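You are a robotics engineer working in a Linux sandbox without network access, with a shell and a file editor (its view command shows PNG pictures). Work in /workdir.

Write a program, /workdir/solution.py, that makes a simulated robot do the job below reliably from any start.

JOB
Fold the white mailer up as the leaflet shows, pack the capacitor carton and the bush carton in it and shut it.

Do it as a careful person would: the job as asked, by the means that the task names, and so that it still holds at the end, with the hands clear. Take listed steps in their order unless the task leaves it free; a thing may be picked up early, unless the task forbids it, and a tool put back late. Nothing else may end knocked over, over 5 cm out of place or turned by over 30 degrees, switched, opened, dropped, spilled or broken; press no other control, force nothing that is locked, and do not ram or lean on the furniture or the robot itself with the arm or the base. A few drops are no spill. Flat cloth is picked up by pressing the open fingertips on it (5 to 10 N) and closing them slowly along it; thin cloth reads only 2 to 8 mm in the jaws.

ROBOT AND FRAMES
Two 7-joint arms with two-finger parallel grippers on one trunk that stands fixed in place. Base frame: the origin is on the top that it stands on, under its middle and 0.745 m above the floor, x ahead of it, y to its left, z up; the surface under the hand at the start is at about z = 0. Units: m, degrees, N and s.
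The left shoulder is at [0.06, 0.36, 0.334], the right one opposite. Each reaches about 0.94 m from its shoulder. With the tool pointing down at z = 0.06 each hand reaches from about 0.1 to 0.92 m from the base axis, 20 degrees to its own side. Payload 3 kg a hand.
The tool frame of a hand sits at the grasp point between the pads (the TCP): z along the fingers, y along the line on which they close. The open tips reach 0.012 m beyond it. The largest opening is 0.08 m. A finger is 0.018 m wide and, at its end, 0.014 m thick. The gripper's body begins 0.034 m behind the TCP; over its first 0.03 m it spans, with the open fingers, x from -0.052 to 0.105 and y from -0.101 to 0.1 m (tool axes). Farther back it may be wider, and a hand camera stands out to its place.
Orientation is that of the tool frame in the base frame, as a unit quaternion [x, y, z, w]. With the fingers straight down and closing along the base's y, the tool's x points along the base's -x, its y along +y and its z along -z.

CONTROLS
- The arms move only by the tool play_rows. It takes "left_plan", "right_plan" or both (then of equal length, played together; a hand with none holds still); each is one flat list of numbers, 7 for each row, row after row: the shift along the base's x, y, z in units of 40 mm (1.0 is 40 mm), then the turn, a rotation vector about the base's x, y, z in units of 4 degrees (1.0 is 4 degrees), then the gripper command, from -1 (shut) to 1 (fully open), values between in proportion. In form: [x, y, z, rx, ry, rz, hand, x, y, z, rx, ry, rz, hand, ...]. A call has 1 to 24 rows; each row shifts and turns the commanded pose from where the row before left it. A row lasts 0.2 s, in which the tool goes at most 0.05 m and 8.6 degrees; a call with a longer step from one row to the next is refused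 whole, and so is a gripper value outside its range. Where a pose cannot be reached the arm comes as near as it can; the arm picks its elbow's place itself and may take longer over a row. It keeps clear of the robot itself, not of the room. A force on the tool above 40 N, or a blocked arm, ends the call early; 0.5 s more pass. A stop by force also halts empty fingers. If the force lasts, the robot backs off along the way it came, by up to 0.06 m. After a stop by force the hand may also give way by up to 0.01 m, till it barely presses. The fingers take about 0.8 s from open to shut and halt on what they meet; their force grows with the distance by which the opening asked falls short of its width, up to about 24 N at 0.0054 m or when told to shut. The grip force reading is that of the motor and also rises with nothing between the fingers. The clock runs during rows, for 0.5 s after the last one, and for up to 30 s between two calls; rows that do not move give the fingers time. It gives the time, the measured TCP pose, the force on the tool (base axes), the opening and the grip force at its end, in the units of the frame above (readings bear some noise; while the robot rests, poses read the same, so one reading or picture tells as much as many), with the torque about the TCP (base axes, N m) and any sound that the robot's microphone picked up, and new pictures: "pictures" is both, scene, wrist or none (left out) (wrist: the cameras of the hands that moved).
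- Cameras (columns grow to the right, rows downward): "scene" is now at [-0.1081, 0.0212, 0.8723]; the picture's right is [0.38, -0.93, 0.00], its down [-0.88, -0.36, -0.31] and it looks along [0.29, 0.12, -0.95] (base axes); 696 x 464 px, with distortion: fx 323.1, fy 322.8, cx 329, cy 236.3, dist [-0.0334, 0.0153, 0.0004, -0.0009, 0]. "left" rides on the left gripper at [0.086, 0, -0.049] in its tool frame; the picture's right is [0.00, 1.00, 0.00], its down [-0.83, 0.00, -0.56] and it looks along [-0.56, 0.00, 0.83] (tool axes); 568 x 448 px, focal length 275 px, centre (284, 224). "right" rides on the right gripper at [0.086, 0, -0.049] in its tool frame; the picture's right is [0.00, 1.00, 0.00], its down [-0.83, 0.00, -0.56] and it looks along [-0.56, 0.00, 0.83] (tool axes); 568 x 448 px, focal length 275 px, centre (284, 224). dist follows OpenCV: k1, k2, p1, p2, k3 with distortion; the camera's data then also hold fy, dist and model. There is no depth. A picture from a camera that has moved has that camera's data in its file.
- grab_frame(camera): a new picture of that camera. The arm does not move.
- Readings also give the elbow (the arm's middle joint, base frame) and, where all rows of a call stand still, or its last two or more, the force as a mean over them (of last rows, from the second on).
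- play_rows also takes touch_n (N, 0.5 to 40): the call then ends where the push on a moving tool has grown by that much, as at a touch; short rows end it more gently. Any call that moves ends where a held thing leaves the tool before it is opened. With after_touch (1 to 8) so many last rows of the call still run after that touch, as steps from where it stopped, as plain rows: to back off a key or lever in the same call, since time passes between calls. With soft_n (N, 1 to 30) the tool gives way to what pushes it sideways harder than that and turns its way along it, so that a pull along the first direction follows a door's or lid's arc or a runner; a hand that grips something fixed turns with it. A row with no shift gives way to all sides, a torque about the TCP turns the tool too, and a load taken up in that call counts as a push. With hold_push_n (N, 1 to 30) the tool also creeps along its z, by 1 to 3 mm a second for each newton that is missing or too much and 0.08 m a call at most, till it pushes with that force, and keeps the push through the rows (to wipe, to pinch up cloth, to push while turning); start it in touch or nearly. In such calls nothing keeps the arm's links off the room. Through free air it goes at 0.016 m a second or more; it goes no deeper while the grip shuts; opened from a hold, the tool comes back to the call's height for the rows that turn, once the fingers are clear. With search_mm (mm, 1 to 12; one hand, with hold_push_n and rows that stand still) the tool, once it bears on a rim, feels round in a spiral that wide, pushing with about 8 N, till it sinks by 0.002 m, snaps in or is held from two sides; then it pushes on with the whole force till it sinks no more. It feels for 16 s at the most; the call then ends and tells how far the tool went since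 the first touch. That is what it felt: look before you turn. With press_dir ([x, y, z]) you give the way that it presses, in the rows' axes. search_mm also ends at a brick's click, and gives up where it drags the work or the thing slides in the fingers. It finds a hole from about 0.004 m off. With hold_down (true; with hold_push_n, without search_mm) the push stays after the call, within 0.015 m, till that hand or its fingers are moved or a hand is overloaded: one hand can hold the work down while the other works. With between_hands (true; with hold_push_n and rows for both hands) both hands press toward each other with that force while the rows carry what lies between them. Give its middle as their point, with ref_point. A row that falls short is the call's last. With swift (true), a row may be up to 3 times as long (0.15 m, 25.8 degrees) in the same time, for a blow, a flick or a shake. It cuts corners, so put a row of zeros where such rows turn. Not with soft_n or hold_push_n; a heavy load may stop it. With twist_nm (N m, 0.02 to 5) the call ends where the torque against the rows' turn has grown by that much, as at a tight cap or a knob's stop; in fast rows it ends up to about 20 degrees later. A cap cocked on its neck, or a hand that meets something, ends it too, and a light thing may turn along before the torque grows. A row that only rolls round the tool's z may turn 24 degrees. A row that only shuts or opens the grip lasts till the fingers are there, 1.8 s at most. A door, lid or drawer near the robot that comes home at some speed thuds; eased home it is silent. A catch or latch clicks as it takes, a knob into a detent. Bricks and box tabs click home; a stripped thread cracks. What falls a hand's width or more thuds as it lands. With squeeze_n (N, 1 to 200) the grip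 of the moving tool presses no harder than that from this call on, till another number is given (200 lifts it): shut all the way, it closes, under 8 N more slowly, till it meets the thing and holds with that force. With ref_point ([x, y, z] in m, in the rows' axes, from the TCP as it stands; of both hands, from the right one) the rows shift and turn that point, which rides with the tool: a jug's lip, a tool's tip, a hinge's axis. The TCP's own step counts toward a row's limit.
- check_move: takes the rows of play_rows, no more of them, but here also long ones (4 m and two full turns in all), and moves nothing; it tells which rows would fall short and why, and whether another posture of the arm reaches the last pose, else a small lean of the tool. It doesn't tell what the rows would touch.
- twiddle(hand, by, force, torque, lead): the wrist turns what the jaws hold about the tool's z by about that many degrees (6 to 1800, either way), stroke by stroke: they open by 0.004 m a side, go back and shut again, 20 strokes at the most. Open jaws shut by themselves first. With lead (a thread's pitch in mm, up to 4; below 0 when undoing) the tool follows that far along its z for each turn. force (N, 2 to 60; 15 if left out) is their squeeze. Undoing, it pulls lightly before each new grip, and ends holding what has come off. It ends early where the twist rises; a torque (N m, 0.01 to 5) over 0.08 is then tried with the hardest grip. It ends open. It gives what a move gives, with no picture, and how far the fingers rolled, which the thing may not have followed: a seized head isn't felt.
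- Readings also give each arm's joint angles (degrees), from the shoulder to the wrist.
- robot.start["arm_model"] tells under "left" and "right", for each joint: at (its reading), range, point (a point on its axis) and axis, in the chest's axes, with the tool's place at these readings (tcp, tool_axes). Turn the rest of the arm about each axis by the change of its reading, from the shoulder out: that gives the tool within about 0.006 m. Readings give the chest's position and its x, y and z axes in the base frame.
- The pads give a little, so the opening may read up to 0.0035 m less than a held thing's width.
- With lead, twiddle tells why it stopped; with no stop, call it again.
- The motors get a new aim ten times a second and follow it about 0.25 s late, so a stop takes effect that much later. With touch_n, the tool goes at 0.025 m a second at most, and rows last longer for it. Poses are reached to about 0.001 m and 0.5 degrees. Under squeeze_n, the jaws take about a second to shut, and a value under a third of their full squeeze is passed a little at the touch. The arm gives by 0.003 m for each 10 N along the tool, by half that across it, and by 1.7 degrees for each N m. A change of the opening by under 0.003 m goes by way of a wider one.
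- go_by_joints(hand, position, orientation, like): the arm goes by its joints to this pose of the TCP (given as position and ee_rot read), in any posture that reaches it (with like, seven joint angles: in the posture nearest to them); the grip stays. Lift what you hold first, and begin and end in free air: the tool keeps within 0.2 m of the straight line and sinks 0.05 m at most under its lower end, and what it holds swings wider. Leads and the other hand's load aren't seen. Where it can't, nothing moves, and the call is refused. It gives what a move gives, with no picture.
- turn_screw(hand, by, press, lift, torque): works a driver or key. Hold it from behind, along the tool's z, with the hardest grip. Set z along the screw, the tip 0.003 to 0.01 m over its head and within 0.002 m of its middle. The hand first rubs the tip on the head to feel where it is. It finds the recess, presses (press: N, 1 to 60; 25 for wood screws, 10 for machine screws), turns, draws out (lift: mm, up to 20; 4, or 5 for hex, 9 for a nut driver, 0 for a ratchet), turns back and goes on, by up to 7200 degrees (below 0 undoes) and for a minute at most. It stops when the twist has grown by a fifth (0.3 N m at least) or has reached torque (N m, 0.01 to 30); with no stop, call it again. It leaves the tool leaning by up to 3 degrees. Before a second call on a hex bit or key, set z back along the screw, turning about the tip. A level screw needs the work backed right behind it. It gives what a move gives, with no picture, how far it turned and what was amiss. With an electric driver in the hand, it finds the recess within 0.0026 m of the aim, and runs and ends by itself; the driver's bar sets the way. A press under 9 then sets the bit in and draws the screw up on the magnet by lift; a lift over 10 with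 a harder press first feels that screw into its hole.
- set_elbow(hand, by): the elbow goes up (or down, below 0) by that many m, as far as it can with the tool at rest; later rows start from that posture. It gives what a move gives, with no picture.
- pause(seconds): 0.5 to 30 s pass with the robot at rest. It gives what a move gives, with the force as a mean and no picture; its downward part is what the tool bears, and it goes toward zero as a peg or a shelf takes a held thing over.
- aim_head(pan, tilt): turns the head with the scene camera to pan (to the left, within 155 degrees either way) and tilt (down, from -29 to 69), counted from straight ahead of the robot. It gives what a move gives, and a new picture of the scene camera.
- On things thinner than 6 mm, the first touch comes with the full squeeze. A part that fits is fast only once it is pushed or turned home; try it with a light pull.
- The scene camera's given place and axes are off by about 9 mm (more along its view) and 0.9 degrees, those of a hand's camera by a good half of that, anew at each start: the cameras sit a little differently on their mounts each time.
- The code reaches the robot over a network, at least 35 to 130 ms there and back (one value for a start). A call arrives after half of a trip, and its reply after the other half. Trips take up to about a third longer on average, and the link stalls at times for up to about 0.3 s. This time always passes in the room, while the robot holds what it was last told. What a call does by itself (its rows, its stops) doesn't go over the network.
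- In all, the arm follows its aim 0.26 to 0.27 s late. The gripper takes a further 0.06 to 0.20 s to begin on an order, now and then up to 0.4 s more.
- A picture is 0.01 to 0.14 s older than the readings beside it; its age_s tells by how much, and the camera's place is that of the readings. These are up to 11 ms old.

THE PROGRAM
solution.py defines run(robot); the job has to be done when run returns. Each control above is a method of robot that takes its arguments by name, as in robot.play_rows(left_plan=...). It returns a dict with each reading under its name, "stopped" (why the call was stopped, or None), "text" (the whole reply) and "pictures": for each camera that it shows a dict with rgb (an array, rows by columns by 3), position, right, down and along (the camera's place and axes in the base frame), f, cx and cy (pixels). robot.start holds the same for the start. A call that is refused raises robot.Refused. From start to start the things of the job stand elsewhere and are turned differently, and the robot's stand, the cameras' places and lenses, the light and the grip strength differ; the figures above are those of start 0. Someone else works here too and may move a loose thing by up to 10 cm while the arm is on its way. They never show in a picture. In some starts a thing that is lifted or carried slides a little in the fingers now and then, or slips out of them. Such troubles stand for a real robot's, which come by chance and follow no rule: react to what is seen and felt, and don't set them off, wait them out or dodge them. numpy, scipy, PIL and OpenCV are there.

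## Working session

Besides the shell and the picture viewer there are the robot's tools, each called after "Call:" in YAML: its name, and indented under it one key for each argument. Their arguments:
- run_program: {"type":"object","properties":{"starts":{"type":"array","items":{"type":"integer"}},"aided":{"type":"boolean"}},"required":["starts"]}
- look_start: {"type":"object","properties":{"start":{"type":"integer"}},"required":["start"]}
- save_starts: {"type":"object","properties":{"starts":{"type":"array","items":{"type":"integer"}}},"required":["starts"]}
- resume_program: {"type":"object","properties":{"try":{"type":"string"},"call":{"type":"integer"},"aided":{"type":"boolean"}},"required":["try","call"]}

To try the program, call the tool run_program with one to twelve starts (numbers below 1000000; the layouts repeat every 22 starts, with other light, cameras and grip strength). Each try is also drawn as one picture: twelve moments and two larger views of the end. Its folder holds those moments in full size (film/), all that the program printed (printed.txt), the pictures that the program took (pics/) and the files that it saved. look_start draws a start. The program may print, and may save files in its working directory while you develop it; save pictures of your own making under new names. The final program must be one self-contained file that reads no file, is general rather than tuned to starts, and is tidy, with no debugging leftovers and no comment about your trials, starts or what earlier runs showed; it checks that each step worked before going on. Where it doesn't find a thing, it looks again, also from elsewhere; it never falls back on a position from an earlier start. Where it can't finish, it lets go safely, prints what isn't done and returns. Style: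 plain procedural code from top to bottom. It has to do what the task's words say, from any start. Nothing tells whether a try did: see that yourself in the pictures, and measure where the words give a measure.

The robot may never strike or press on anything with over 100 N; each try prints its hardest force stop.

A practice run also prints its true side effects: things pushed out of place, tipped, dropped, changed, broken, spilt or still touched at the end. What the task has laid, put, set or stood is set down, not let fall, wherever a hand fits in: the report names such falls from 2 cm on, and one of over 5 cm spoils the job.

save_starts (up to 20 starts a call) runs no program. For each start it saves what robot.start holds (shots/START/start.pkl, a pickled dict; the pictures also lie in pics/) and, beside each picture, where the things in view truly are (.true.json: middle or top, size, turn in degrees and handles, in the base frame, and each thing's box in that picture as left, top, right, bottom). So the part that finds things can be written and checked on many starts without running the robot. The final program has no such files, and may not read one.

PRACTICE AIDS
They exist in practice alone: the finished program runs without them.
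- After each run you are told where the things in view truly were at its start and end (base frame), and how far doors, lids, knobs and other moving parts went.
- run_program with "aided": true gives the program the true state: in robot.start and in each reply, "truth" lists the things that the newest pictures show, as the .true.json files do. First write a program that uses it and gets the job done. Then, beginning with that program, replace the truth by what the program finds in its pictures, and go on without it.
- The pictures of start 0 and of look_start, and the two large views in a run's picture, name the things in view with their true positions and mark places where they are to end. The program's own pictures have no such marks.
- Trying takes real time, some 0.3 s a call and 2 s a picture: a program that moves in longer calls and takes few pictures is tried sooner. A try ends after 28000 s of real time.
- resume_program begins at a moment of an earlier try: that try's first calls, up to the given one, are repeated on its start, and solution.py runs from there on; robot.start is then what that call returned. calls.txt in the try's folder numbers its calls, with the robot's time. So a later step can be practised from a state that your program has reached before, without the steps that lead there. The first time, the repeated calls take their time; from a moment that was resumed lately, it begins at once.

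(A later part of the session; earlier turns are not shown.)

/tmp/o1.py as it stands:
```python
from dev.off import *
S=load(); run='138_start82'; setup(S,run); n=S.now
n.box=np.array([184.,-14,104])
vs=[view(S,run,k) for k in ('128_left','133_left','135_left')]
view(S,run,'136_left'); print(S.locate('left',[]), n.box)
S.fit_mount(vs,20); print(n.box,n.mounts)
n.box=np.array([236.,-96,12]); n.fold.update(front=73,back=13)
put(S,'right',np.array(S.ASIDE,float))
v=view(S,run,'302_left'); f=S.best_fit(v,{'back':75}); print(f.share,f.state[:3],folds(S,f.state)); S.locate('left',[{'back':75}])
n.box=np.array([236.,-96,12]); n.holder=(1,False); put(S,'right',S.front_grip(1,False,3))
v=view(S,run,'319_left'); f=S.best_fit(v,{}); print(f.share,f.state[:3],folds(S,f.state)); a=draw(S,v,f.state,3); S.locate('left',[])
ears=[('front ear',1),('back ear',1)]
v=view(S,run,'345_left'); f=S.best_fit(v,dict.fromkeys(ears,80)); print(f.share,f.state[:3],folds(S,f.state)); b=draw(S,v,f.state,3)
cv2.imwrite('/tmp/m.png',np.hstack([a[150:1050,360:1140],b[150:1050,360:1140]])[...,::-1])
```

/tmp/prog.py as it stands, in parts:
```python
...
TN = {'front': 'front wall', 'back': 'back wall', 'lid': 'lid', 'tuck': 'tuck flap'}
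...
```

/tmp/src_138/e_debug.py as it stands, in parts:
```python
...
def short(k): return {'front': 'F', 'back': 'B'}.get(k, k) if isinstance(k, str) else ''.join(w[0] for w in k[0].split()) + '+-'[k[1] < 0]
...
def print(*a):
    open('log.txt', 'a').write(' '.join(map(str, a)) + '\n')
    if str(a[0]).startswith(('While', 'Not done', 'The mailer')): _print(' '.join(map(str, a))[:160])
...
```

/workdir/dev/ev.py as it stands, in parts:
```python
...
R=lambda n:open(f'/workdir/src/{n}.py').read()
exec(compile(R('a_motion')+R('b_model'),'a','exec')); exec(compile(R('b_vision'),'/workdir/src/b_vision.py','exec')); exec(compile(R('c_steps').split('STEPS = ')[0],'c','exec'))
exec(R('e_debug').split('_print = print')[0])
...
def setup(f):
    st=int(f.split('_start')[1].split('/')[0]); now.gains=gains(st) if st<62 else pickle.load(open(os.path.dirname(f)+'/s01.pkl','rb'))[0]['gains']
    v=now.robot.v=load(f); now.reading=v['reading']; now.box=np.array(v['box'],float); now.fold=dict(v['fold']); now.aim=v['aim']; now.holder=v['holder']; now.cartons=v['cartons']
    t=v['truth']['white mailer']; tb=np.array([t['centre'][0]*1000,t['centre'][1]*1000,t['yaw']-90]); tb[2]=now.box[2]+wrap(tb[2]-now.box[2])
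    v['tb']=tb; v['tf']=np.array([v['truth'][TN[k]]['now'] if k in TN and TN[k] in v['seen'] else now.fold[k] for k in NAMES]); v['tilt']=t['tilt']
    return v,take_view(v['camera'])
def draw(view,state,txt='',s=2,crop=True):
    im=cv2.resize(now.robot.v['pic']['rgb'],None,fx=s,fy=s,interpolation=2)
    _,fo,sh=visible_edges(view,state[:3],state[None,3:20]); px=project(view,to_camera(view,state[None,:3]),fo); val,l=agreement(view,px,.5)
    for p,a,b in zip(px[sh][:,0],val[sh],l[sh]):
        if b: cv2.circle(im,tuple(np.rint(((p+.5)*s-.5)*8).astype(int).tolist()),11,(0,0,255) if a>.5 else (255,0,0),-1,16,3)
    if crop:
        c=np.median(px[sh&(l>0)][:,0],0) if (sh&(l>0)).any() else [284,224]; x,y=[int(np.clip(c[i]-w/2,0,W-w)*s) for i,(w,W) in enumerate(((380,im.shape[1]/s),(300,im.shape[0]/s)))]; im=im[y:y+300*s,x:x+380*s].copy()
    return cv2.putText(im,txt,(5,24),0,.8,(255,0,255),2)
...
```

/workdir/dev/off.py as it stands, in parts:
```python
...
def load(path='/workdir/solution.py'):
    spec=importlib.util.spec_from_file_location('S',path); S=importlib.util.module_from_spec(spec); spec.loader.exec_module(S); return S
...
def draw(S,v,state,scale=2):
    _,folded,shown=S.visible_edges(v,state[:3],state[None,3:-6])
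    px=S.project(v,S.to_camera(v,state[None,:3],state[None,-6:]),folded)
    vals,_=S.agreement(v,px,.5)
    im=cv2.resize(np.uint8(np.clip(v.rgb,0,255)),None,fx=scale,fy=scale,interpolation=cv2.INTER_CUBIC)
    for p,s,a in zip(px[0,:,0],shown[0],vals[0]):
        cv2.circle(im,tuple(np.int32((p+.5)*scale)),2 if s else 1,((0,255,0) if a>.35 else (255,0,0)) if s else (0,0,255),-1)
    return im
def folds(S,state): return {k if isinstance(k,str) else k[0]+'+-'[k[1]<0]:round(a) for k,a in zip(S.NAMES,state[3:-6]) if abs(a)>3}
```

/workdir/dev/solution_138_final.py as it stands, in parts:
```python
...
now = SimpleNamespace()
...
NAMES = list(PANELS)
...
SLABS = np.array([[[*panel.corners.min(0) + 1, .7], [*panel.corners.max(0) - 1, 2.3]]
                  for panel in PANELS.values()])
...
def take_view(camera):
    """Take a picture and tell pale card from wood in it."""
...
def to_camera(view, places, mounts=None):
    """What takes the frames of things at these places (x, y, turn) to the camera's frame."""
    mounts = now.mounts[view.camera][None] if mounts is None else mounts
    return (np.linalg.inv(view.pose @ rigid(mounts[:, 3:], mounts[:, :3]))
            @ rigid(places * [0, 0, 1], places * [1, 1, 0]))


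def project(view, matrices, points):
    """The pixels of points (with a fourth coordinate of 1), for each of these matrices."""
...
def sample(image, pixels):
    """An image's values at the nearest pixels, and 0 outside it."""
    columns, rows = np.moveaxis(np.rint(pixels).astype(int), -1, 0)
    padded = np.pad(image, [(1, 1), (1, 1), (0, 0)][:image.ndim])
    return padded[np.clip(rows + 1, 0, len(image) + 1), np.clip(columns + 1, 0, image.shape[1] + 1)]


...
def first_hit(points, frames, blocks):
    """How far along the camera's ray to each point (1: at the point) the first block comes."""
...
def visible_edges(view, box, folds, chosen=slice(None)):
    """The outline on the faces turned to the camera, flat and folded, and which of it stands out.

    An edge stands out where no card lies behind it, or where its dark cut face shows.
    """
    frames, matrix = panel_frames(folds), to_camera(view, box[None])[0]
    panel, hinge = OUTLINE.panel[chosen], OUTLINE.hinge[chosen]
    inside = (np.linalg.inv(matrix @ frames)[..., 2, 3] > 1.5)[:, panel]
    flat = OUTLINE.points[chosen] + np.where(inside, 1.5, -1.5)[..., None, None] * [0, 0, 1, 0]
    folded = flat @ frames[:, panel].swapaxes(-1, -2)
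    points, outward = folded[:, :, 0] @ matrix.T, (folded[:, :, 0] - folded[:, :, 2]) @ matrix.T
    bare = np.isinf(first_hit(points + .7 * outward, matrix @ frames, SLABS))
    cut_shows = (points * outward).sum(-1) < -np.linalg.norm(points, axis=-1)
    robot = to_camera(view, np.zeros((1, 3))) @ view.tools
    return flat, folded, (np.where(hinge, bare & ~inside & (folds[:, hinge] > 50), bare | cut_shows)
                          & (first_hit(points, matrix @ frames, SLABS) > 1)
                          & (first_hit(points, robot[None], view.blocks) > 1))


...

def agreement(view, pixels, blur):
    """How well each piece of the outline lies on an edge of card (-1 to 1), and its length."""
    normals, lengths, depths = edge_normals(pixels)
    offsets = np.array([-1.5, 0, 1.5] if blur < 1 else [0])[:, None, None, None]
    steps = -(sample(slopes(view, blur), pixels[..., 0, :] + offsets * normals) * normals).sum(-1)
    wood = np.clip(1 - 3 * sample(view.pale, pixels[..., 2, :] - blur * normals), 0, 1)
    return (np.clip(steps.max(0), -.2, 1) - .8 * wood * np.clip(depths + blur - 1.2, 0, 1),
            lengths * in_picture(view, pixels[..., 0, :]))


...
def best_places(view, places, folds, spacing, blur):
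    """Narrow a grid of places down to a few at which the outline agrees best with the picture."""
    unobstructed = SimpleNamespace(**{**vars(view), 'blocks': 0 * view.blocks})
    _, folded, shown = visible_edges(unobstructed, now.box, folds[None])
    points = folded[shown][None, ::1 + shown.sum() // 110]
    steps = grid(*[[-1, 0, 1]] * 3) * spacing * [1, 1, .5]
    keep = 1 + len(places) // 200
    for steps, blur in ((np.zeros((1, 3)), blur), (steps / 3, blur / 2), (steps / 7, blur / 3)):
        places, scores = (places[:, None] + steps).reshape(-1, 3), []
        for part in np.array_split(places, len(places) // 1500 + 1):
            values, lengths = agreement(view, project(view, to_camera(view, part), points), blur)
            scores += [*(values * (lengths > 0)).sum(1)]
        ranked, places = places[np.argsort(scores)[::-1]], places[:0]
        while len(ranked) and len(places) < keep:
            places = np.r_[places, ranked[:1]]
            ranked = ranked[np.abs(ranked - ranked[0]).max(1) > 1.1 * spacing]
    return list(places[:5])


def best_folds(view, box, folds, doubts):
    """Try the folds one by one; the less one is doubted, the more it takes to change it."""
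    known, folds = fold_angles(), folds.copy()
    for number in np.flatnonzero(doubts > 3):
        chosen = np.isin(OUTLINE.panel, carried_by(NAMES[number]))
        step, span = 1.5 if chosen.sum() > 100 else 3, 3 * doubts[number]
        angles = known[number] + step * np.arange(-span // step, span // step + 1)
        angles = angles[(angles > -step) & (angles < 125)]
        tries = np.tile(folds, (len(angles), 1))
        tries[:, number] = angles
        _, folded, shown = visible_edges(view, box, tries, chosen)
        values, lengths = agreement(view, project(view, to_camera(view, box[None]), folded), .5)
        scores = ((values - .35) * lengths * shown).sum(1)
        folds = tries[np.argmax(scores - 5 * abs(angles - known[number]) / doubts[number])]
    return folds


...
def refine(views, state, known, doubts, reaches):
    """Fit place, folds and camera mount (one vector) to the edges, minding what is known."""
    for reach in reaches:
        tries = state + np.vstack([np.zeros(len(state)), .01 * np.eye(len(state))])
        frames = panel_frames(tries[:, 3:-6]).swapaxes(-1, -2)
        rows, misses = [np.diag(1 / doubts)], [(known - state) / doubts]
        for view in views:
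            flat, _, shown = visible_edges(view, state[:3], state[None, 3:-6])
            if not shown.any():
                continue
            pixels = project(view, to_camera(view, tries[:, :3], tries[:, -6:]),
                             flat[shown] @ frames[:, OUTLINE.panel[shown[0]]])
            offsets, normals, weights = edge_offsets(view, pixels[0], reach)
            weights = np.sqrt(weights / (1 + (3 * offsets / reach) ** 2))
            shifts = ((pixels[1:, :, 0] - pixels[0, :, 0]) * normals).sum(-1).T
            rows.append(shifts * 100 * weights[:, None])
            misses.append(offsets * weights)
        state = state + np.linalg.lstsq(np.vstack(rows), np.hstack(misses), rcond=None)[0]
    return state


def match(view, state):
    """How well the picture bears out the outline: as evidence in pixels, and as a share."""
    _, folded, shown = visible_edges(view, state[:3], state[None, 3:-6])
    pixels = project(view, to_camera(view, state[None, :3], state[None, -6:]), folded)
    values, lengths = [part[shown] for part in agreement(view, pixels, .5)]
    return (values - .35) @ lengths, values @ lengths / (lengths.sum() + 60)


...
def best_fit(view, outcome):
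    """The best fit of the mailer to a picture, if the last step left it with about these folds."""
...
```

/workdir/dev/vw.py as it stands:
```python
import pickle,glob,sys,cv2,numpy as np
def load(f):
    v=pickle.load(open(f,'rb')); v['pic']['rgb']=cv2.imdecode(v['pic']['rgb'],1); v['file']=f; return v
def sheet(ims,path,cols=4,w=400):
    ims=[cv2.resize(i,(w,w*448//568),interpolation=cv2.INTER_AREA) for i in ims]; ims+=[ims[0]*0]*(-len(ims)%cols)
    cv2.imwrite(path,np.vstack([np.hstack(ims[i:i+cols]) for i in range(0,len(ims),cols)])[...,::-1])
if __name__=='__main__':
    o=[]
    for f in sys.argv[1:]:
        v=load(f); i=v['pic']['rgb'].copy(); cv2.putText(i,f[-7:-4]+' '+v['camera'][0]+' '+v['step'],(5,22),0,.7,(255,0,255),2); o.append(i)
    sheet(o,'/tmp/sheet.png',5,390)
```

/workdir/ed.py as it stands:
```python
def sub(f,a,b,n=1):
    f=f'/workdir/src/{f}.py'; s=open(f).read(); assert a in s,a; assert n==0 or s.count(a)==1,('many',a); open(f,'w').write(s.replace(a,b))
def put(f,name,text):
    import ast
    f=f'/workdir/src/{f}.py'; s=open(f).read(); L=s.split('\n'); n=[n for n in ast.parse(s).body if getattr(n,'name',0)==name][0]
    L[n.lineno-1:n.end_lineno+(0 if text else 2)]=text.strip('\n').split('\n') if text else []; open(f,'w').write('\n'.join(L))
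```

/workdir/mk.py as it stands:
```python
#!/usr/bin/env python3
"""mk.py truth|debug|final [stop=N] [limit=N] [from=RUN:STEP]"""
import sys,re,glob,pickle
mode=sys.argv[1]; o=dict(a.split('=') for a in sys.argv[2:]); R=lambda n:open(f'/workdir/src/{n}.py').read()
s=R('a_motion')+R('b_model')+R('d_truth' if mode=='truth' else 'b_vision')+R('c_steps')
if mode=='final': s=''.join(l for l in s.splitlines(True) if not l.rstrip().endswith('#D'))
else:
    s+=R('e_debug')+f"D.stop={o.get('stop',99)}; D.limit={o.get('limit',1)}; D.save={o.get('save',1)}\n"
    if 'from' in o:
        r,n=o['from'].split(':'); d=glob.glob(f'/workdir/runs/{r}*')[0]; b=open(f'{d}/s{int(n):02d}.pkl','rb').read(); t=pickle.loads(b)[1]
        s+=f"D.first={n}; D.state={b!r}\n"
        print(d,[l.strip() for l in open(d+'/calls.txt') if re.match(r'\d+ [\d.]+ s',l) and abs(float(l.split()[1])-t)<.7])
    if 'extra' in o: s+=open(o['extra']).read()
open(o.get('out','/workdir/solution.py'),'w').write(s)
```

View /tmp/m.png

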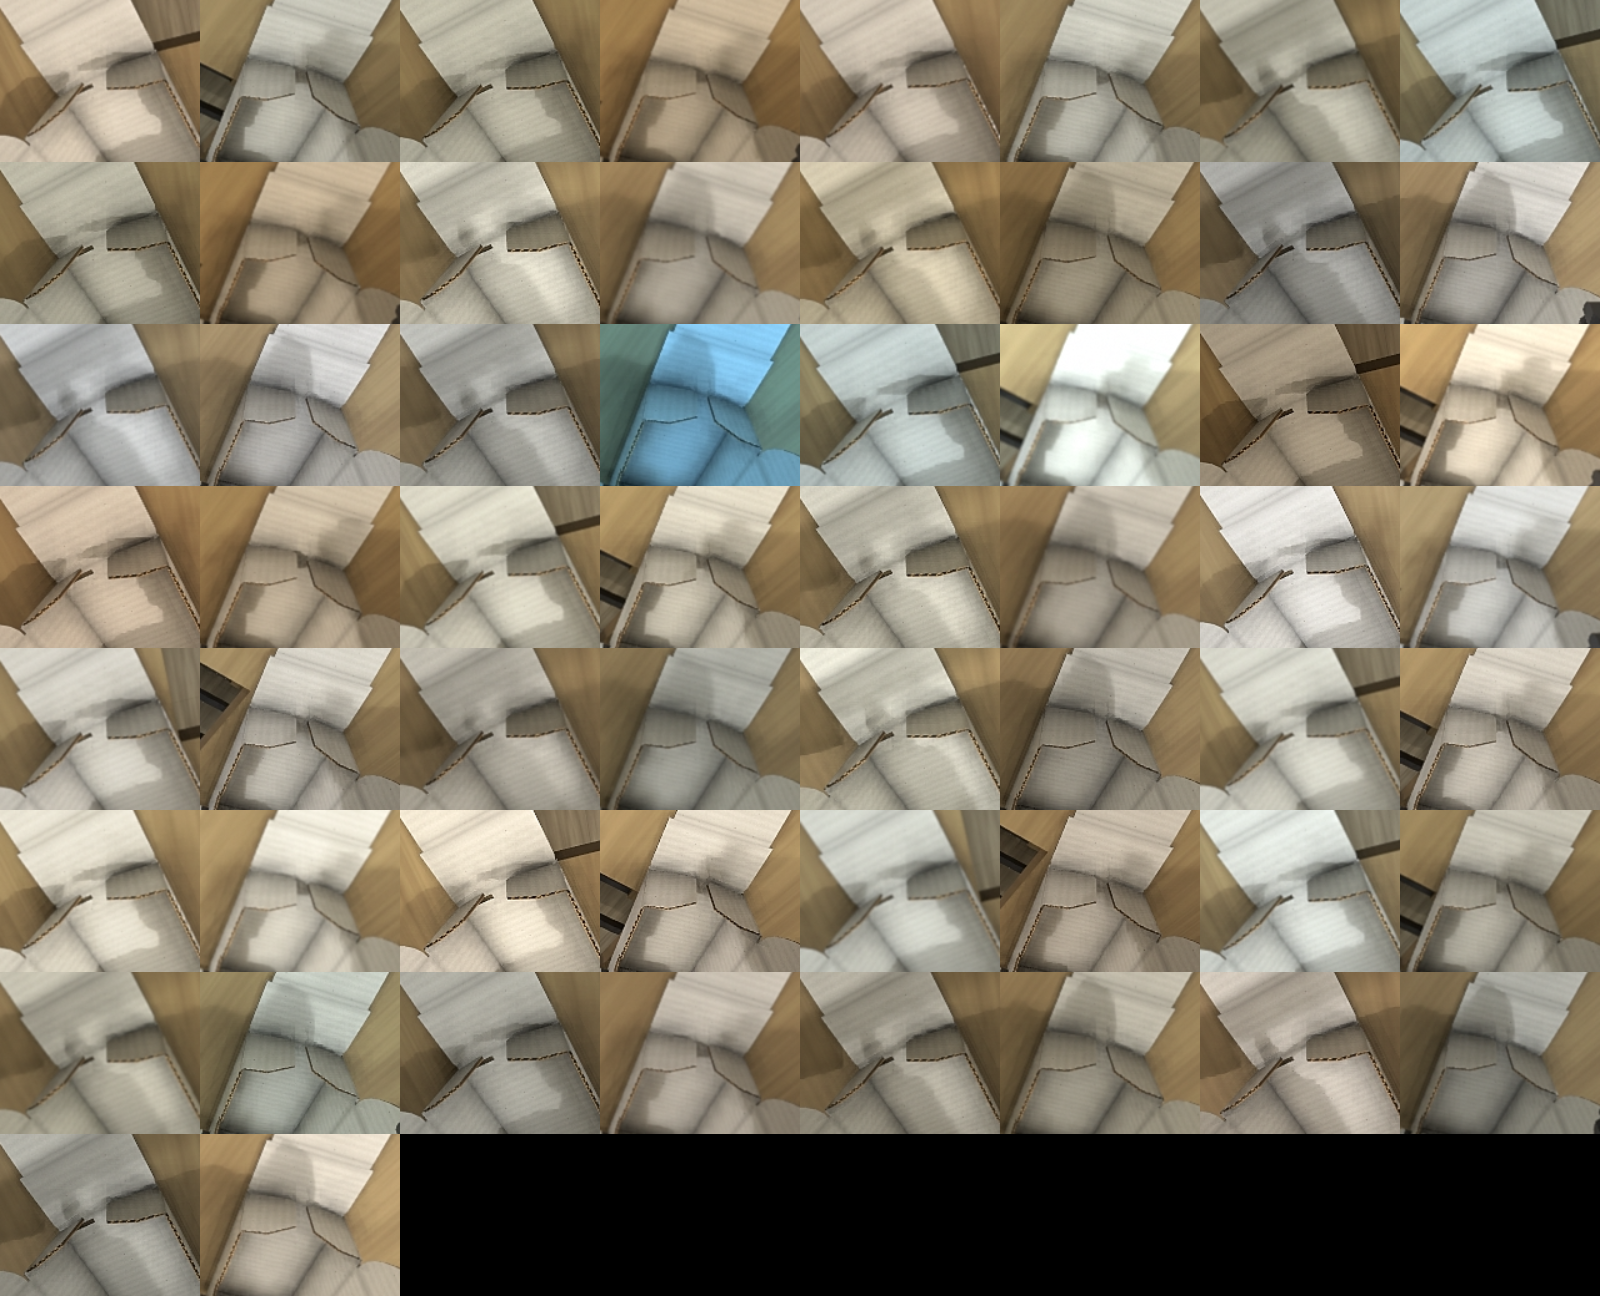

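```bash
cd /workdir && sed -n 1400,1809p solution.py
```

```text
def close_side(side):
    """Roll a side wall in, unless its tabs have already clicked, and see that it stays."""
    if now.fold['top', side] < 60:
        roll_side(side)
    sprung = {('outer', side): 47, ('top', side): 0, ('inner', side): 90}
    watch(HAND[side], {**finished_side(side), 'back': 83}, sprung)
    if now.fold['outer', side] < 75 or now.fold['top', side] < 60:
        now.fold.update(sprung)
        raise Trouble('the tabs did not catch')
    now.fold.update(finished_side(side))
    now.latched.update(finished_side(side))


# ---------------------------------------------------------------- cartons

PACK_STATION = [240, -55, -50]
SPOTS = np.array([(285, -610), (200, -680), (300, -720)])       # where cartons are laid ready
LANE = np.array([(305, -480, -165), (295, -380, -175), (285, -270, -150), (265, -140, -105),
                 (255, 0, -65), (215, 100, -45)])       # x, y and heading


def between(way, start, end):
    """Those places of a way across the table that lie between two poses, in their order."""
    low, high = sorted([start[1], end[1]])
    places = [place for place in way if low + 20 < place[1] < high - 20]
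    return places if start[1] < end[1] else places[::-1]


def direction(place):
    """The bearing of a place from the right shoulder."""
    return bearing(place[:2] - SHOULDER['right'])


def carton_pose(place, grip, above=0, shut=False):
    """The pose of a grip on a carton lying at this place, standing back from it by so much."""
    way = spin(grip.heading)[:2, 0]
    return np.r_[place[:2] + (grip.shift + above * sind(grip.lean)) * way, 8 + above,
                 grip.heading, grip.lean * way, 0 if shut else grip.gap]


def drawn_away(pose):
    """A pose that is farther out of the corners between the robot's post and its arms."""
    x, y = pose[:2] + 2 * pose[4:6]
    return changed(pose, x=np.clip(x, 120, max(pose[0], 300)), y=y)


def overreach(pose):
    """How far the hand's camera sticks out of the working space in front of the robot."""
    x, y, _ = pose[:3] + tool_axes(pose) @ [118, 0, -110]
    return max(0, x - 380) if y > -420 else 0


def approach(place):
    """Take the right hand to where it looks at this place and can work its way down from."""
    if place[1] > 0:
        goal = [max(place[0] + 25, 200), place[1] - 35, 150, -50, 0, 0, 80]
        if now.aim['left'][0] < 400:
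            glide('left', [430, 260, 330, 90, 0, 0, 80])
    else:
        goal = kept_out('right', np.r_[place[:2], 150, direction(place) - 90, 0, 0, 80], 325)
        if goal[0] > 330 and goal[1] > -420:    # higher than what stands in front of the robot
            goal[2] = 225
    glide('right', *between([ASIDE, [350, 65, 230, -50, 0, 0, 80]], now.aim['right'], goal), goal)


def finger_room(name, grip):
    """How far the open fingers of a grip on this carton keep from the other carton."""
    middle = carton_pose(now.cartons[name].place, grip)[:2]
    corners = grid([-9, 0, 9], np.outer([1, -1], [grip.gap / 2, grip.gap / 2 + FINGER]).ravel())
    corners = middle + corners @ spin(-grip.heading)[:2, :2]
    return min((np.abs((corners - other.place[:2]) @ spin(other.place[2])[:2, :2])
                - np.array(other.size[:2]) / 2).max(1).min()
               for key, other in now.cartons.items() if key != name)


def carton_grips(name):
    """Ways to take a carton, with the plainest first."""
    carton, grips = now.cartons[name], []
    for quarter, skew, lean, share in product(range(4), (0, -9, 9),
                                              (0, 12, -15, 22, -23, 30, -30), (0, -.3, .3)):
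        turn = wrap(carton.place[2] + 90 * quarter - now.aim['right'][3])
        grip = SimpleNamespace(heading=now.aim['right'][3] + turn + skew, lean=lean,
                               width=carton.size[1 - quarter % 2],
                               shift=share * carton.size[quarter % 2])
        grip.gap = min(80, grip.width + 24)
        crowding = max(0, 4 - finger_room(name, grip))
        grip.gap = max(grip.width + 10, grip.gap - 2 * crowding)
        cramped = np.linalg.norm(lean_lacking('right', carton_pose(carton.place, grip)))
        grip.cost = (8 * (quarter % 2) + abs(turn) / 30 + abs(lean) + 3 * abs(skew)
                     + 50 * abs(share) + crowding + 100 * (finger_room(name, grip) < 1)
                     + 10 * max(0, cramped - 7) + overreach(carton_pose(carton.place, grip, 60)))
        if share * lean >= 0:
            grips.append(grip)
    return sorted(grips, key=lambda grip: grip.cost)


def choose_grip(name):
    """Look at a carton from close by and find a grip on it that the right arm can reach."""
    find_carton(name)
    for grip in carton_grips(name):
        pose = partial(carton_pose, now.cartons[name].place, grip)
        if reachable('right', pose(60), pose(-4), pose(26), drawn_away(pose(26))):
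            return grip
    raise Trouble(f'the {name} is out of reach')


def pick_up(name, grip):
    place, height = now.cartons[name].place, now.cartons[name].size[2]
    pose = partial(carton_pose, place, grip)
    go('right', pose(60))
    if grip.lean == 0 and not now.retrying:
        check(spot_carton(name, 'right') and np.hypot(*(now.cartons[name].place - place)[:2]) < 12,
              f'the {name} is not seen where it was')
    go('right', pose(height + 2), roughly=True)
    go('right', pose(0), step=5, touch_n=8, roughly=True)
    set_gap('right', 0, squeeze_n=14)
    check(abs(opening('right') - grip.width) < 5, f'the {name} is not in the jaws')
    now.carrying = True
    go('right', pose(26, shut=True), drawn_away(pose(26, shut=True)), step=15, holding=True,
       roughly=True)


def ferry(goal):
    """Carry the held carton to a pose, low over the table and well inside its edge."""
    height = 34 + .4 * np.hypot(*now.aim['right'][4:6])
    glide('right', *[leaned_out('right', np.r_[x, y, height, heading, 0, 0, 0])
                     for x, y, heading in between(LANE, now.aim['right'], goal)], goal)
    check(opening('right') > 10, 'the carton has slipped out of the fingers')


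def set_aside(name, grip):
    """Set the held carton down on a free spot where it is out of the way and easy to take."""
    other, = [carton.place[:2] for key, carton in now.cartons.items() if key != name]
    spot = max(SPOTS, key=lambda spot: min(95, np.linalg.norm(spot - other)))
    grip.heading = direction(spot) - 90 + grip.lean
    pose = carton_pose(spot, grip, shut=True)
    ferry(raised(pose, 28))
    go('right', raised(pose, 6), step=15, holding=True)
    go('right', raised(pose, 1), step=2)
    now.carrying = False
    grip.gap = min(80, grip.width + 20)
    set_gap('right', grip.gap)
    go('right', carton_pose(spot, grip, 70), roughly=True)
    now.cartons[name].place[:2] = spot


def ready_carton(name):
    """Have a carton lie clear of the mailer where an upright hand can take it by its width."""
    for _ in range(TRIES):
        grip = choose_grip(name)
        carton = now.cartons[name]
        in_the_way = not now.latched and carton.place[1] > -450
        if grip.lean == grip.shift == 0 and grip.width == carton.size[1] and not in_the_way:
            return grip
        pick_up(name, grip)
        set_aside(name, grip)
    raise Trouble(f'the {name} cannot be laid ready')


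def clear_table():
    """Move the cartons that lie in the way, or that the standing lid would put out of reach."""
    names = [name for name in CARTONS if now.cartons[name].place[1] > -450]
    if names and 'right' not in now.calibrated:
        calibrate('right')
    for name in sorted(names, key=lambda name: -now.cartons[name].place[0]):
        ready_carton(name)
    glide('right', ALOFT)
    glide('left', PARK['left'])


def packed(name):
    """Whether a carton was last seen lying inside the mailer."""
    carton = now.cartons[name]
    x, y = spin(-now.box[2])[:2, :2] @ (carton.place[:2] - now.box[:2])
    return abs(x) < 40 and abs(y) < 66 and carton.size[2] < 50


def pack(name):
    """Set a carton down on the mailer's floor, beside the other one."""
    def lower(x, y, z, gap=0):
        pose = at(x, y, z, gap=gap)
        hop('right', pose, posture_with_roll('right', pose, -55))
        check(gap or opening('right') > 10, f'the {name} has slipped out of the fingers')

    if now.holder or np.any(np.abs(now.box - PACK_STATION) > [20, 20, 12]):
        glide('right', ASIDE)
        if now.holder:
            carry([215, -45, 5], 'left')
        hold(-1, PACK_STATION, high=True)
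        let_go()
    if now.aim['left'][2] < 300:
        glide('left', PARK['left'])
    watch('right')
    if spot_carton(name, 'right') and packed(name):
        return
    pick_up(name, ready_carton(name))
    ferry(at(112, 0, 80))
    beside = [in_box(np.r_[now.cartons[other].place, 0, 0, 0, 0])[1]
              for other in CARTONS if other != name and packed(other)]
    y = -27 * np.sign(beside[0]) if beside else -27
    for x, z in ((20, 85), (6, 75), (6, 45), (6, 18)):
        lower(x, y, z)
    gap, now.carrying = opening('right') + 10, False
    set_gap('right', gap, squeeze_n=200)
    for x, z in ((6, 45), (6, 75), (30, 110)):
        lower(x, y, z, gap)
    now.cartons[name].place = np.r_[at(6, y, 0)[:2], now.box[2]]
    set_gap('right', 80)
    check(spot_carton(name, 'right') and packed(name), f'the {name} does not lie in the mailer')


# ---------------------------------------------------------------- the lid

def fold_wing(side):
    """Bend a wing of the lid flat against the lid, so that it stays turned in."""
    hand = HAND[side]
    outer, inner = partial(at, side=side, finger=-1), partial(at, side=side, finger=1)
    if not now.holder:
        glide('right', ASIDE)
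    hold(side, [225 - 3 * side, -32 - 50 * side, 0], high=True)
    watch(hand)
    glide(hand, at(0, 150, 190, 70, 10, 0, 80, side), outer(-84, 118, 160, 85, 14, 0, 80),
          outer(-88, 118, 118, 85, 14, 0, 80))
    go(hand, outer(-52, 116, 118, 88, 16, 3, 80), outer(-36, 108, 118, 82, 20, 5, 80),
       outer(-26, 96, 118, 72, 22, 8, 60), outer(-22, 85, 118, 62, 22, 10, 50), step=10, rest=1)
    go(hand, outer(-22, 108, 118, 55, 26, 8, 50), outer(0, 126, 130, 30, 28, 6, 50),
       outer(0, 138, 130, 5, 28, 1, 0), rest=3)
    go(hand, inner(-46, 140, 112, 0, 32, 2, 0))
    go(hand, inner(-44, 118, 112, 0, 33, 8, 0), inner(-30, 90, 112, -5, 33, 10, 30),
       inner(-32, 70, 112, -5, 33, 13, 60), inner(-42, 54, 112, -5, 33, 15, 80),
       inner(-52, 48, 112, -5, 33, 15, 80), step=8, rest=1)
    wait(3)
    go(hand, inner(-38, 56, 112, -5, 33, 15, 80), inner(-24, 80, 112, -5, 30, 9, 80),
       inner(-14, 100, 112, 0, 23, 4, 80), at(25, 122, 150, 10, 10, 0, 80, side), step=10)
    watch(hand, {('wing', side): 99})
    carry([235, -30, 0], HAND[-side])
    check(now.fold['wing', side] > 85, 'the wing does not stay in')


def fold_tuck():
    """Grip the tuck flap and bend it forward, then push its edge down farther."""
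    def gripped(angle, x, gap=0, length=18):
        return at(x + length * sind(angle), 40, 160.5 + length * cosd(angle), 90 + angle / 11,
                  angle, 10, gap)

    def on_edge(angle, ahead, above):
        # The lid is kept leaning forward: leaning back, it would tip the mailer.
        lid = np.interp(angle, [22, 36, 100], [-6, 3, 7])
        return at(-58.7 + 101 * sind(lid) + 50.5 * sind(lid + angle) + ahead, 40,
                  60.2 + 101 * cosd(lid) + 50.5 * cosd(lid + angle) + above, 90,
                  np.interp(angle, [65, 100], [0, 23]), 0, 80, by=(0, 42, -46))

    hold(1, [242, -38, -13], high=True)
    watch('left')
    if now.fold['tuck'] < 15:
        glide('left', gripped(0, -68, 80, 70))
        go('left', gripped(0, -68, 80), step=12)
        go('left', gripped(-3, -64, 20), gripped(-3, -60))
        clamp('left')
        go('left', gripped(20, -62), gripped(45, -66), turn=4, rest=1)
        go('left', gripped(18, -60))
        set_gap('left', 80)
        go('left', gripped(0, -55, 80, 70))
        now.fold['tuck'] = 20
        glide('left', WATCH['left'])
    let_go()
    watch('left')
    glide('left', on_edge(22, 15, 70))
    go('left', on_edge(22, 3, 8), step=15)
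    go('left', *[on_edge(angle, 1, 0) for angle in np.linspace(25, 100, 12)], step=6, rest=1)
    wait(25)
    go('left', on_edge(70, 20, 5), on_edge(45, 25, 85))
    now.fold['lid'] = 8
    watch('left', {'tuck': 58})
    check(now.fold['tuck'] > 30, 'the tuck flap does not stay bent')


def rear(x, z, lean_x=18, lean_y=0):
    """The pose with the rear edge of one fingertip here, in the mailer's middle plane."""
    return at(x, 0, z, -45, lean_x, lean_y, 80, finger=-1, by=(-9, 0, 0))


def look_at_lid(*outcomes):
    look('right', at(120, -70, 160, -35, gap=80), *outcomes)


def draw_near():
    """Slide the mailer toward the post by its right wall, which the bent tuck flap leaves free."""
    grip = partial(at, 38, -85, lean_x=25, gap=40)
    glide('left', PARK['left'])
    look_at_lid()
    glide('right', grip(110))
    go('right', grip(70), grip(45), step=5, touch_n=12)
    set_gap('right', 0, squeeze_n=12)
    check(6 < opening('right') < 14, 'the right hand did not get hold of the wall')
    carry([170, 0, 0], 'right')
    set_gap('right', 40, squeeze_n=200)
    go('right', grip(110))


def crease_lid():
    """Pull the lid forward by its top edge, so that it stays leaning over the mailer."""
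    def on_lid(angle, radius, lean=20):
        return rear(-65 + radius * sind(angle), 64 + radius * cosd(angle), lean)

    look_at_lid()
    if now.fold['lid'] < 22:
        glide('right', rear(60, 215, 15))
        go('right', rear(-68, 215, 15))
        go('right', rear(-64, 176, 15), on_lid(10, 104, 15), on_lid(30, 106), step=7, rest=1)
        go('right', on_lid(50, 109), on_lid(72, 112, 22), step=7)
        go('right', on_lid(50, 118), on_lid(35, 130), rear(30, 185), step=10)
        look_at_lid({'lid': 34})
    check(now.fold['lid'] > 20, 'the lid does not stay forward')


def shut():
    """Back the mailer against the post's foot, steer the tuck flap in and press the lid down."""
    def on_tuck(lid, tuck, along=30):
        slope = lid + tuck
        return rear(-52.5 + 101 * sind(lid) + along * sind(slope) - 1.5 * cosd(slope),
                    60.5 + 101 * cosd(lid) + along * cosd(slope) + 1.5 * sind(slope))

    def flat(x, z, lean_x=12, lean_y=-15):
        return at(x, -55, z, -45, lean_x, lean_y, 80, finger=1, by=(9, 0, 0))

    look_at_lid()
    lid, tuck = now.fold['lid'], now.fold['tuck']
    touch, pressed = on_tuck(lid - 1, tuck, 41), max(52, lid + 6)
    glide('right', changed(touch, z=185))
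    go('right', raised(touch, 10), step=12)
    go('right', touch, on_tuck(pressed, 80, 41), step=5, rest=1)
    ahead = spin(now.box[2])[:, 0]
    carry(now.box + ahead * (99 - ahead @ now.box), 'right', holding=False)
    now.box += 4 * ahead        # the foot has stopped the mailer before the finger
    go('right', on_tuck(pressed, 94, 34), on_tuck(54, 110), step=4, rest=1)
    go('right', on_tuck(60, 114), rear(43, 70, 20, -4), step=4, rest=1)
    go('right', flat(5, 72, 16, -12), flat(15, 68), flat(28, 61), step=3, turn=2)
    wait(20)
    go('right', flat(28, 100), at(120, -40, 150, -45, 10, gap=80))
    look_at_lid({'lid': 90, 'tuck': 88}, {'lid': 52, 'tuck': 55})
    check(now.fold['lid'] > 74, 'the lid does not stay shut')


# ---------------------------------------------------------------- the job

def begin(robot):
    now.robot, now.arms = robot, robot.start['arm_model']
    now.reading = robot.pause(seconds=.5)
    now.aim = {}
    for hand, side in SIDE.items():
        joints = now.reading[hand + '_joint angles']
        now.aim[hand] = measured(hand, side * (180 - joints[0] - joints[2] + joints[4] + joints[6]))
    now.box = np.zeros(3)
    now.fold = dict.fromkeys(PANELS, 0.)
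    now.mounts = {camera: np.zeros(6) for camera in ('scene', *SIDE)}
    now.gains = {camera: colour_gains(camera, robot.start['pictures'][camera]['rgb'])
                 for camera in now.mounts}
    now.cartons, now.latched, now.calibrated = {}, set(), set()
    now.holder, now.carrying, now.retrying, now.clicks = None, False, False, 0


def survey():
    park()
    find_mailer()
    for name in CARTONS:
        search_carton(name)


STEPS = [
    ('finding the things', survey),
    ('clearing the table', clear_table),
    ('measuring the left camera', calibrate, 'left'),
    ('placing the blank', place_blank),
    ('measuring the other cameras', calibrate_at_work),
    ('raising the front wall', raise_front),
    ('creasing the back wall', crease_back),
    ('raising the back wall', raise_back),
    ('folding the left ears', fold_ears, 1),
    ('raising the left wall', raise_side, 1),
    ('rolling the left wall in', close_side, 1),
    ('folding the right ears', fold_ears, -1),
    ('raising the right wall', raise_side, -1),
    ('rolling the right wall in', close_side, -1),
    *[(f'packing the {name}', pack, name) for name in CARTONS],
    ('folding the right wing', fold_wing, -1),
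    ('folding the left wing', fold_wing, 1),
    ('folding the tuck flap', fold_tuck),
    ('drawing the mailer near', draw_near),
    ('creasing the lid', crease_lid),
    ('shutting the lid', shut),
]


def run(robot):
    begin(robot)
    for number, (title, step, *arguments) in enumerate(STEPS):
        for attempt in range(ATTEMPTS):
            now.retrying = attempt > 0
            try:
                step(*arguments)
                break
            except (Trouble, robot.Refused) as trouble:
                print(f'While {title}: {trouble}')
                retreat()
        else:
            print('Not done: ' + ', '.join(step[0] for step in STEPS[number:]))
            return
    print('The mailer is folded, packed and shut.')
```

```bash
cd /workdir && cat > dev/stress.py <<'E'
"""stress.py NAME BLUR: fit all saved views of runs 127-130 with extra blur"""
import pickle,sys,multiprocessing as mp
exec(open('/workdir/dev/ev.py').read())
name,blur=sys.argv[1],float(sys.argv[2]); only=sys.argv[3] if len(sys.argv)>3 else ''
idx=pickle.load(open('/tmp/index.pkl','rb'))
fs=[f for f,s,cam,t,ok,tr in idx if ok and tr and f.split('/')[3][:3] in ('127','128','130') and t.startswith('{') and only in s]
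def one(f):
    v,view=setup(f); now.mounts=v['mounts']; now.latched=v.get('latched',set()); now.retrying=v.get('retrying',False)
    if blur: v['pic']['rgb']=cv2.GaussianBlur(v['pic']['rgb'],(0,0),blur); view=take_view(v['camera'])
    b=best_fit(view,v['tag'])
    return dict(f=f,step=v['step'],tag=v['tag'],state=b.state,share=b.share,ev=b.evidence,tb=v['tb'],tf=v['tf'],seen=[TN.get(k) in v['seen'] for k in NAMES])
if __name__=='__main__':
    with mp.Pool(2) as p: out=p.map(one,fs,4)
    pickle.dump(out,open(f'/tmp/stress_{name}_{blur}.pkl','wb')); bad=0
    for o in out:
        e=[(short(k),round(o['state'][3+NAMES.index(k)]),round(o['tf'][NAMES.index(k)])) for k in o['tag'] if abs(o['state'][3+NAMES.index(k)]-o['tf'][NAMES.index(k)])>12 and o['seen'][NAMES.index(k)]]
        d=np.abs(o['state'][:3]-o['tb']).max()
        if e or d>4 or o['share']<.47: bad+=1; print(o['f'][14:-4],o['step'],'m%.2f d%.0f'%(o['share'],d),e)
    print(name,blur,len(out),'bad',bad,'share',np.percentile([o['share'] for o in out],[1,10,50]).round(2).tolist())
E
time python3 dev/stress.py old 0; time python3 dev/stress.py old 1.0
```

```text
Still running in the background as job /tmp/bash_jobs.1000/e58bbbb18cd7 (pid 22670).
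```

```bash
cd /workdir; J=/tmp/bash_jobs.1000/e58bbbb18cd7; cat $J/stdout $J/stderr | tail -30; ps aux | grep stress | head; kill -- -$(cat $J/pid)
```

```text
agent    22701  0.0  0.0   4320  2704 ?        S    09:44   0:00 grep stress
```

```bash
cd /workdir && sed -i "s/    b=best_fit(view,v\['tag'\])/    b=best_fit(view,v['tag']); L.clear()/" dev/stress.py && python3 - <<'E'
import pickle,collections
idx=pickle.load(open('/tmp/index.pkl','rb'))
fs=[(s,t[:40]) for f,s,cam,t,ok,tr in idx if ok and tr and f.split('/')[3][:3] in ('127','128','130') and t.startswith('{')]
print(len(fs),collections.Counter(fs))
E
time timeout 150 python3 dev/stress.py old 1.0
```

```text
361 Counter({('raising the back wall', "{'back': 13}"): 29, ('raising the front wall', "{'front': 73}"): 26, ('creasing the back wall', "{'back': 6}"): 26, ('raising the back wall', "{'back': 75}"): 25, ('folding the left ears', "{('front ear', 1): 80, ('back ear', 1): "): 25, ('raising the left wall', "{('outer', 1): 43, ('inner', 1): 30}"): 25, ('folding the right ears', "{('front ear', -1): 80, ('back ear', -1)"): 25, ('raising the right wall', "{('outer', -1): 43, ('inner', -1): 30}"): 25, ('folding the right wing', "{('wing', -1): 99}"): 21, ('folding the left wing', "{('wing', 1): 99}"): 21, ('folding the tuck flap', "{'tuck': 58}"): 21, ('rolling the left wall in', "{('outer', 1): 90, ('top', 1): 87, ('inn"): 18, ('rolling the right wall in', "{('outer', -1): 90, ('top', -1): 87, ('i"): 18, ('creasing the lid', "{'lid': 34}"): 17, ('shutting the lid', "{'lid': 90, 'tuck': 88}"): 17, ('rolling the left wall in', "{('outer', 1): 90, 'back': 83}"): 7, ('rolling the right wall in', "{('outer', -1): 90, 'back': 83}"): 7, ('creasing the lid', "{'lid': 44}"): 4, ('shutting the lid', "{'lid': 90}"): 4})
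127_start25/v036 folding the left ears m0.63 d1 [('fe+', 18, 81)]
127_start27/v035 folding the left ears m0.67 d2 [('fe+', 35, 79)]
127_start38/v070 shutting the lid m0.62 d1 [('lid', 94, 53)]
127_start43/v031 raising the front wall m0.66 d1 [('F', 43, 74)]
127_start43/v038 folding the left ears m0.56 d3 [('fe+', 16, 79)]
127_start43/v068 folding the left wing m0.45 d1 []
127_start6/v038 folding the left ears m0.61 d1 [('fe+', 27, 80)]
127_start6/v049 rolling the right wall in m0.34 d2 []
127_start6/v050 rolling the right wall in m0.46 d1 []
127_start6/v068 folding the right wing m0.37 d1 []
127_start6/v077 creasing the lid m0.46 d2 []
127_start6/v079 shutting the lid m0.46 d1 []
128_start13/v030 folding the left ears m0.65 d1 [('fe+', 20, 79)]
128_start25/v038 folding the left ears m0.63 d2 [('fe+', 12, 80)]
130_start26/v066 folding the left wing m0.45 d0 []
130_start33/v030 folding the left ears m0.63 d2 [('fe+', 48, 80)]
130_start36/v071 folding the left wing m0.45 d0 []
130_start41/v064 folding the left wing m0.45 d1 []
130_start49/v035 folding the left ears m0.64 d2 [('fe+', 20, 80)]
old 1.0 361 bad 19 share [0.45, 0.55, 0.7]
real	1m40.985s
user	2m57.647s
sys	0m11.680s
```

```bash
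cd /workdir && grep -n "visible_edges\|agreement(" src/*.py && cat > /tmp/p.py <<'E'
from ed import *
sub('b_vision','''    """The outline on the faces turned to the camera, flat and folded, and which of it stands out.

    An edge stands out where no card lies behind it, or where its dark cut face shows.
    """''','''    """The outline on the faces turned to the camera: flat, folded, where bare, and where shown.

    An edge is bare where no card lies behind it; elsewhere it only shows by its dark cut face.
    """''')
sub('b_vision','''    return flat, folded, (np.where(hinge, bare & ~inside & (folds[:, hinge] > 50), bare | cut_shows)
                          & (first_hit(points, matrix @ frames, SLABS) > 1)
                          & (first_hit(points, robot[None], view.blocks) > 1))
''','''    shown = (np.where(hinge, bare & ~inside & (folds[:, hinge] > 50), bare | cut_shows)
             & (first_hit(points, matrix @ frames, SLABS) > 1)
             & (first_hit(points, robot[None], view.blocks) > 1))
    return flat, folded, bare, shown
''')
sub('b_vision','def agreement(view, pixels, blur):','def agreement(view, pixels, blur, bare=True):')
sub('b_vision','''    wood = np.clip(1 - 3 * sample(view.pale''','''    steps = np.where(bare, steps, abs(steps))   # the card behind an edge may be the lighter one
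    wood = np.clip(1 - 3 * sample(view.pale''')
sub('b_vision','_, folded, shown = visible_edges(unobstructed','_, folded, _, shown = visible_edges(unobstructed')
sub('b_vision','''        _, folded, shown = visible_edges(view, box, tries, chosen)
        values, lengths = agreement(view, project(view, to_camera(view, box[None]), folded), .5)
''','''        _, folded, bare, shown = visible_edges(view, box, tries, chosen)
        pixels = project(view, to_camera(view, box[None]), folded)
        values, lengths = agreement(view, pixels, .5, bare)
''')
sub('b_vision','flat, _, shown = visible_edges','flat, _, _, shown = visible_edges')
sub('b_vision','_, folded, shown = visible_edges(view, state','_, folded, bare, shown = visible_edges(view, state')
sub('b_vision','for part in agreement(view, pixels, .5)]','for part in agreement(view, pixels, .5, bare)]')
E
python3 /tmp/p.py && sed -i 's/_,fo,sh=visible/_,fo,_,sh=visible/' dev/ev.py && sed -i 's/_,folded,shown=S.visible/_,folded,bare,shown=S.visible/; s/S.agreement(v,px,.5)/S.agreement(v,px,.5,bare)/' dev/off.py && ./mk.py final out=/tmp/new.py && sed -i "s#S=load()#S=load('/tmp/new.py')#" /tmp/o1.py && python3 /tmp/o1.py && time timeout 150 python3 dev/stress.py abs 1.0 ears;  timeout 150 python3 dev/stress.py abs 1.6 'left ears'
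```

```text
src/b_vision.py:160:def visible_edges(view, box, folds, chosen=slice(None)):
src/b_vision.py:187:def agreement(view, pixels, blur):
src/b_vision.py:208:    _, folded, shown = visible_edges(unobstructed, now.box, folds[None])
src/b_vision.py:215:            values, lengths = agreement(view, project(view, to_camera(view, part), points), blur)
src/b_vision.py:234:        _, folded, shown = visible_edges(view, box, tries, chosen)
src/b_vision.py:235:        values, lengths = agreement(view, project(view, to_camera(view, box[None]), folded), .5)
src/b_vision.py:262:            flat, _, shown = visible_edges(view, state[:3], state[None, 3:-6])
src/b_vision.py:278:    _, folded, shown = visible_edges(view, state[:3], state[None, 3:-6])
src/b_vision.py:280:    values, lengths = [part[shown] for part in agreement(view, pixels, .5)]
True [185.1 -16.5 103.7]
[184.6 -14.2 103.7] {'left': array([-4.8, -0.2,  2.8,  0.3, -0. ,  0.2]), 'right': array([0., 0., 0., 0., 0., 0.]), 'scene': array([0., 0., 0., 0., 0., 0.])}
0.8203160541079013 [239.  -98.4  11. ] {'front': 72, 'back': 77}
0.7540658276175028 [236.5 -94.4  12.2] {'front': 86, 'back': 73}
0.6704639383793204 [236.2 -94.2  12.3] {'front': 86, 'back': 65, 'lid': -4, 'front ear+': 80, 'back ear+': 76}
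127_start43/v038 folding the left ears m0.60 d2 [('fe+', 48, 79)]
130_start28/v043 folding the right ears m0.72 d4 []
abs 1.0 50 bad 2 share [0.54, 0.61, 0.67]
128_start45/v039 folding the left ears m0.60 d1 [('fe+', 50, 81)]
130_start33/v030 folding the left ears m0.62 d2 [('fe+', 53, 80)]
abs 1.6 25 bad 2 share [0.54, 0.54, 0.59]
real	0m7.848s
user	0m14.512s
sys	0m0.378s
```

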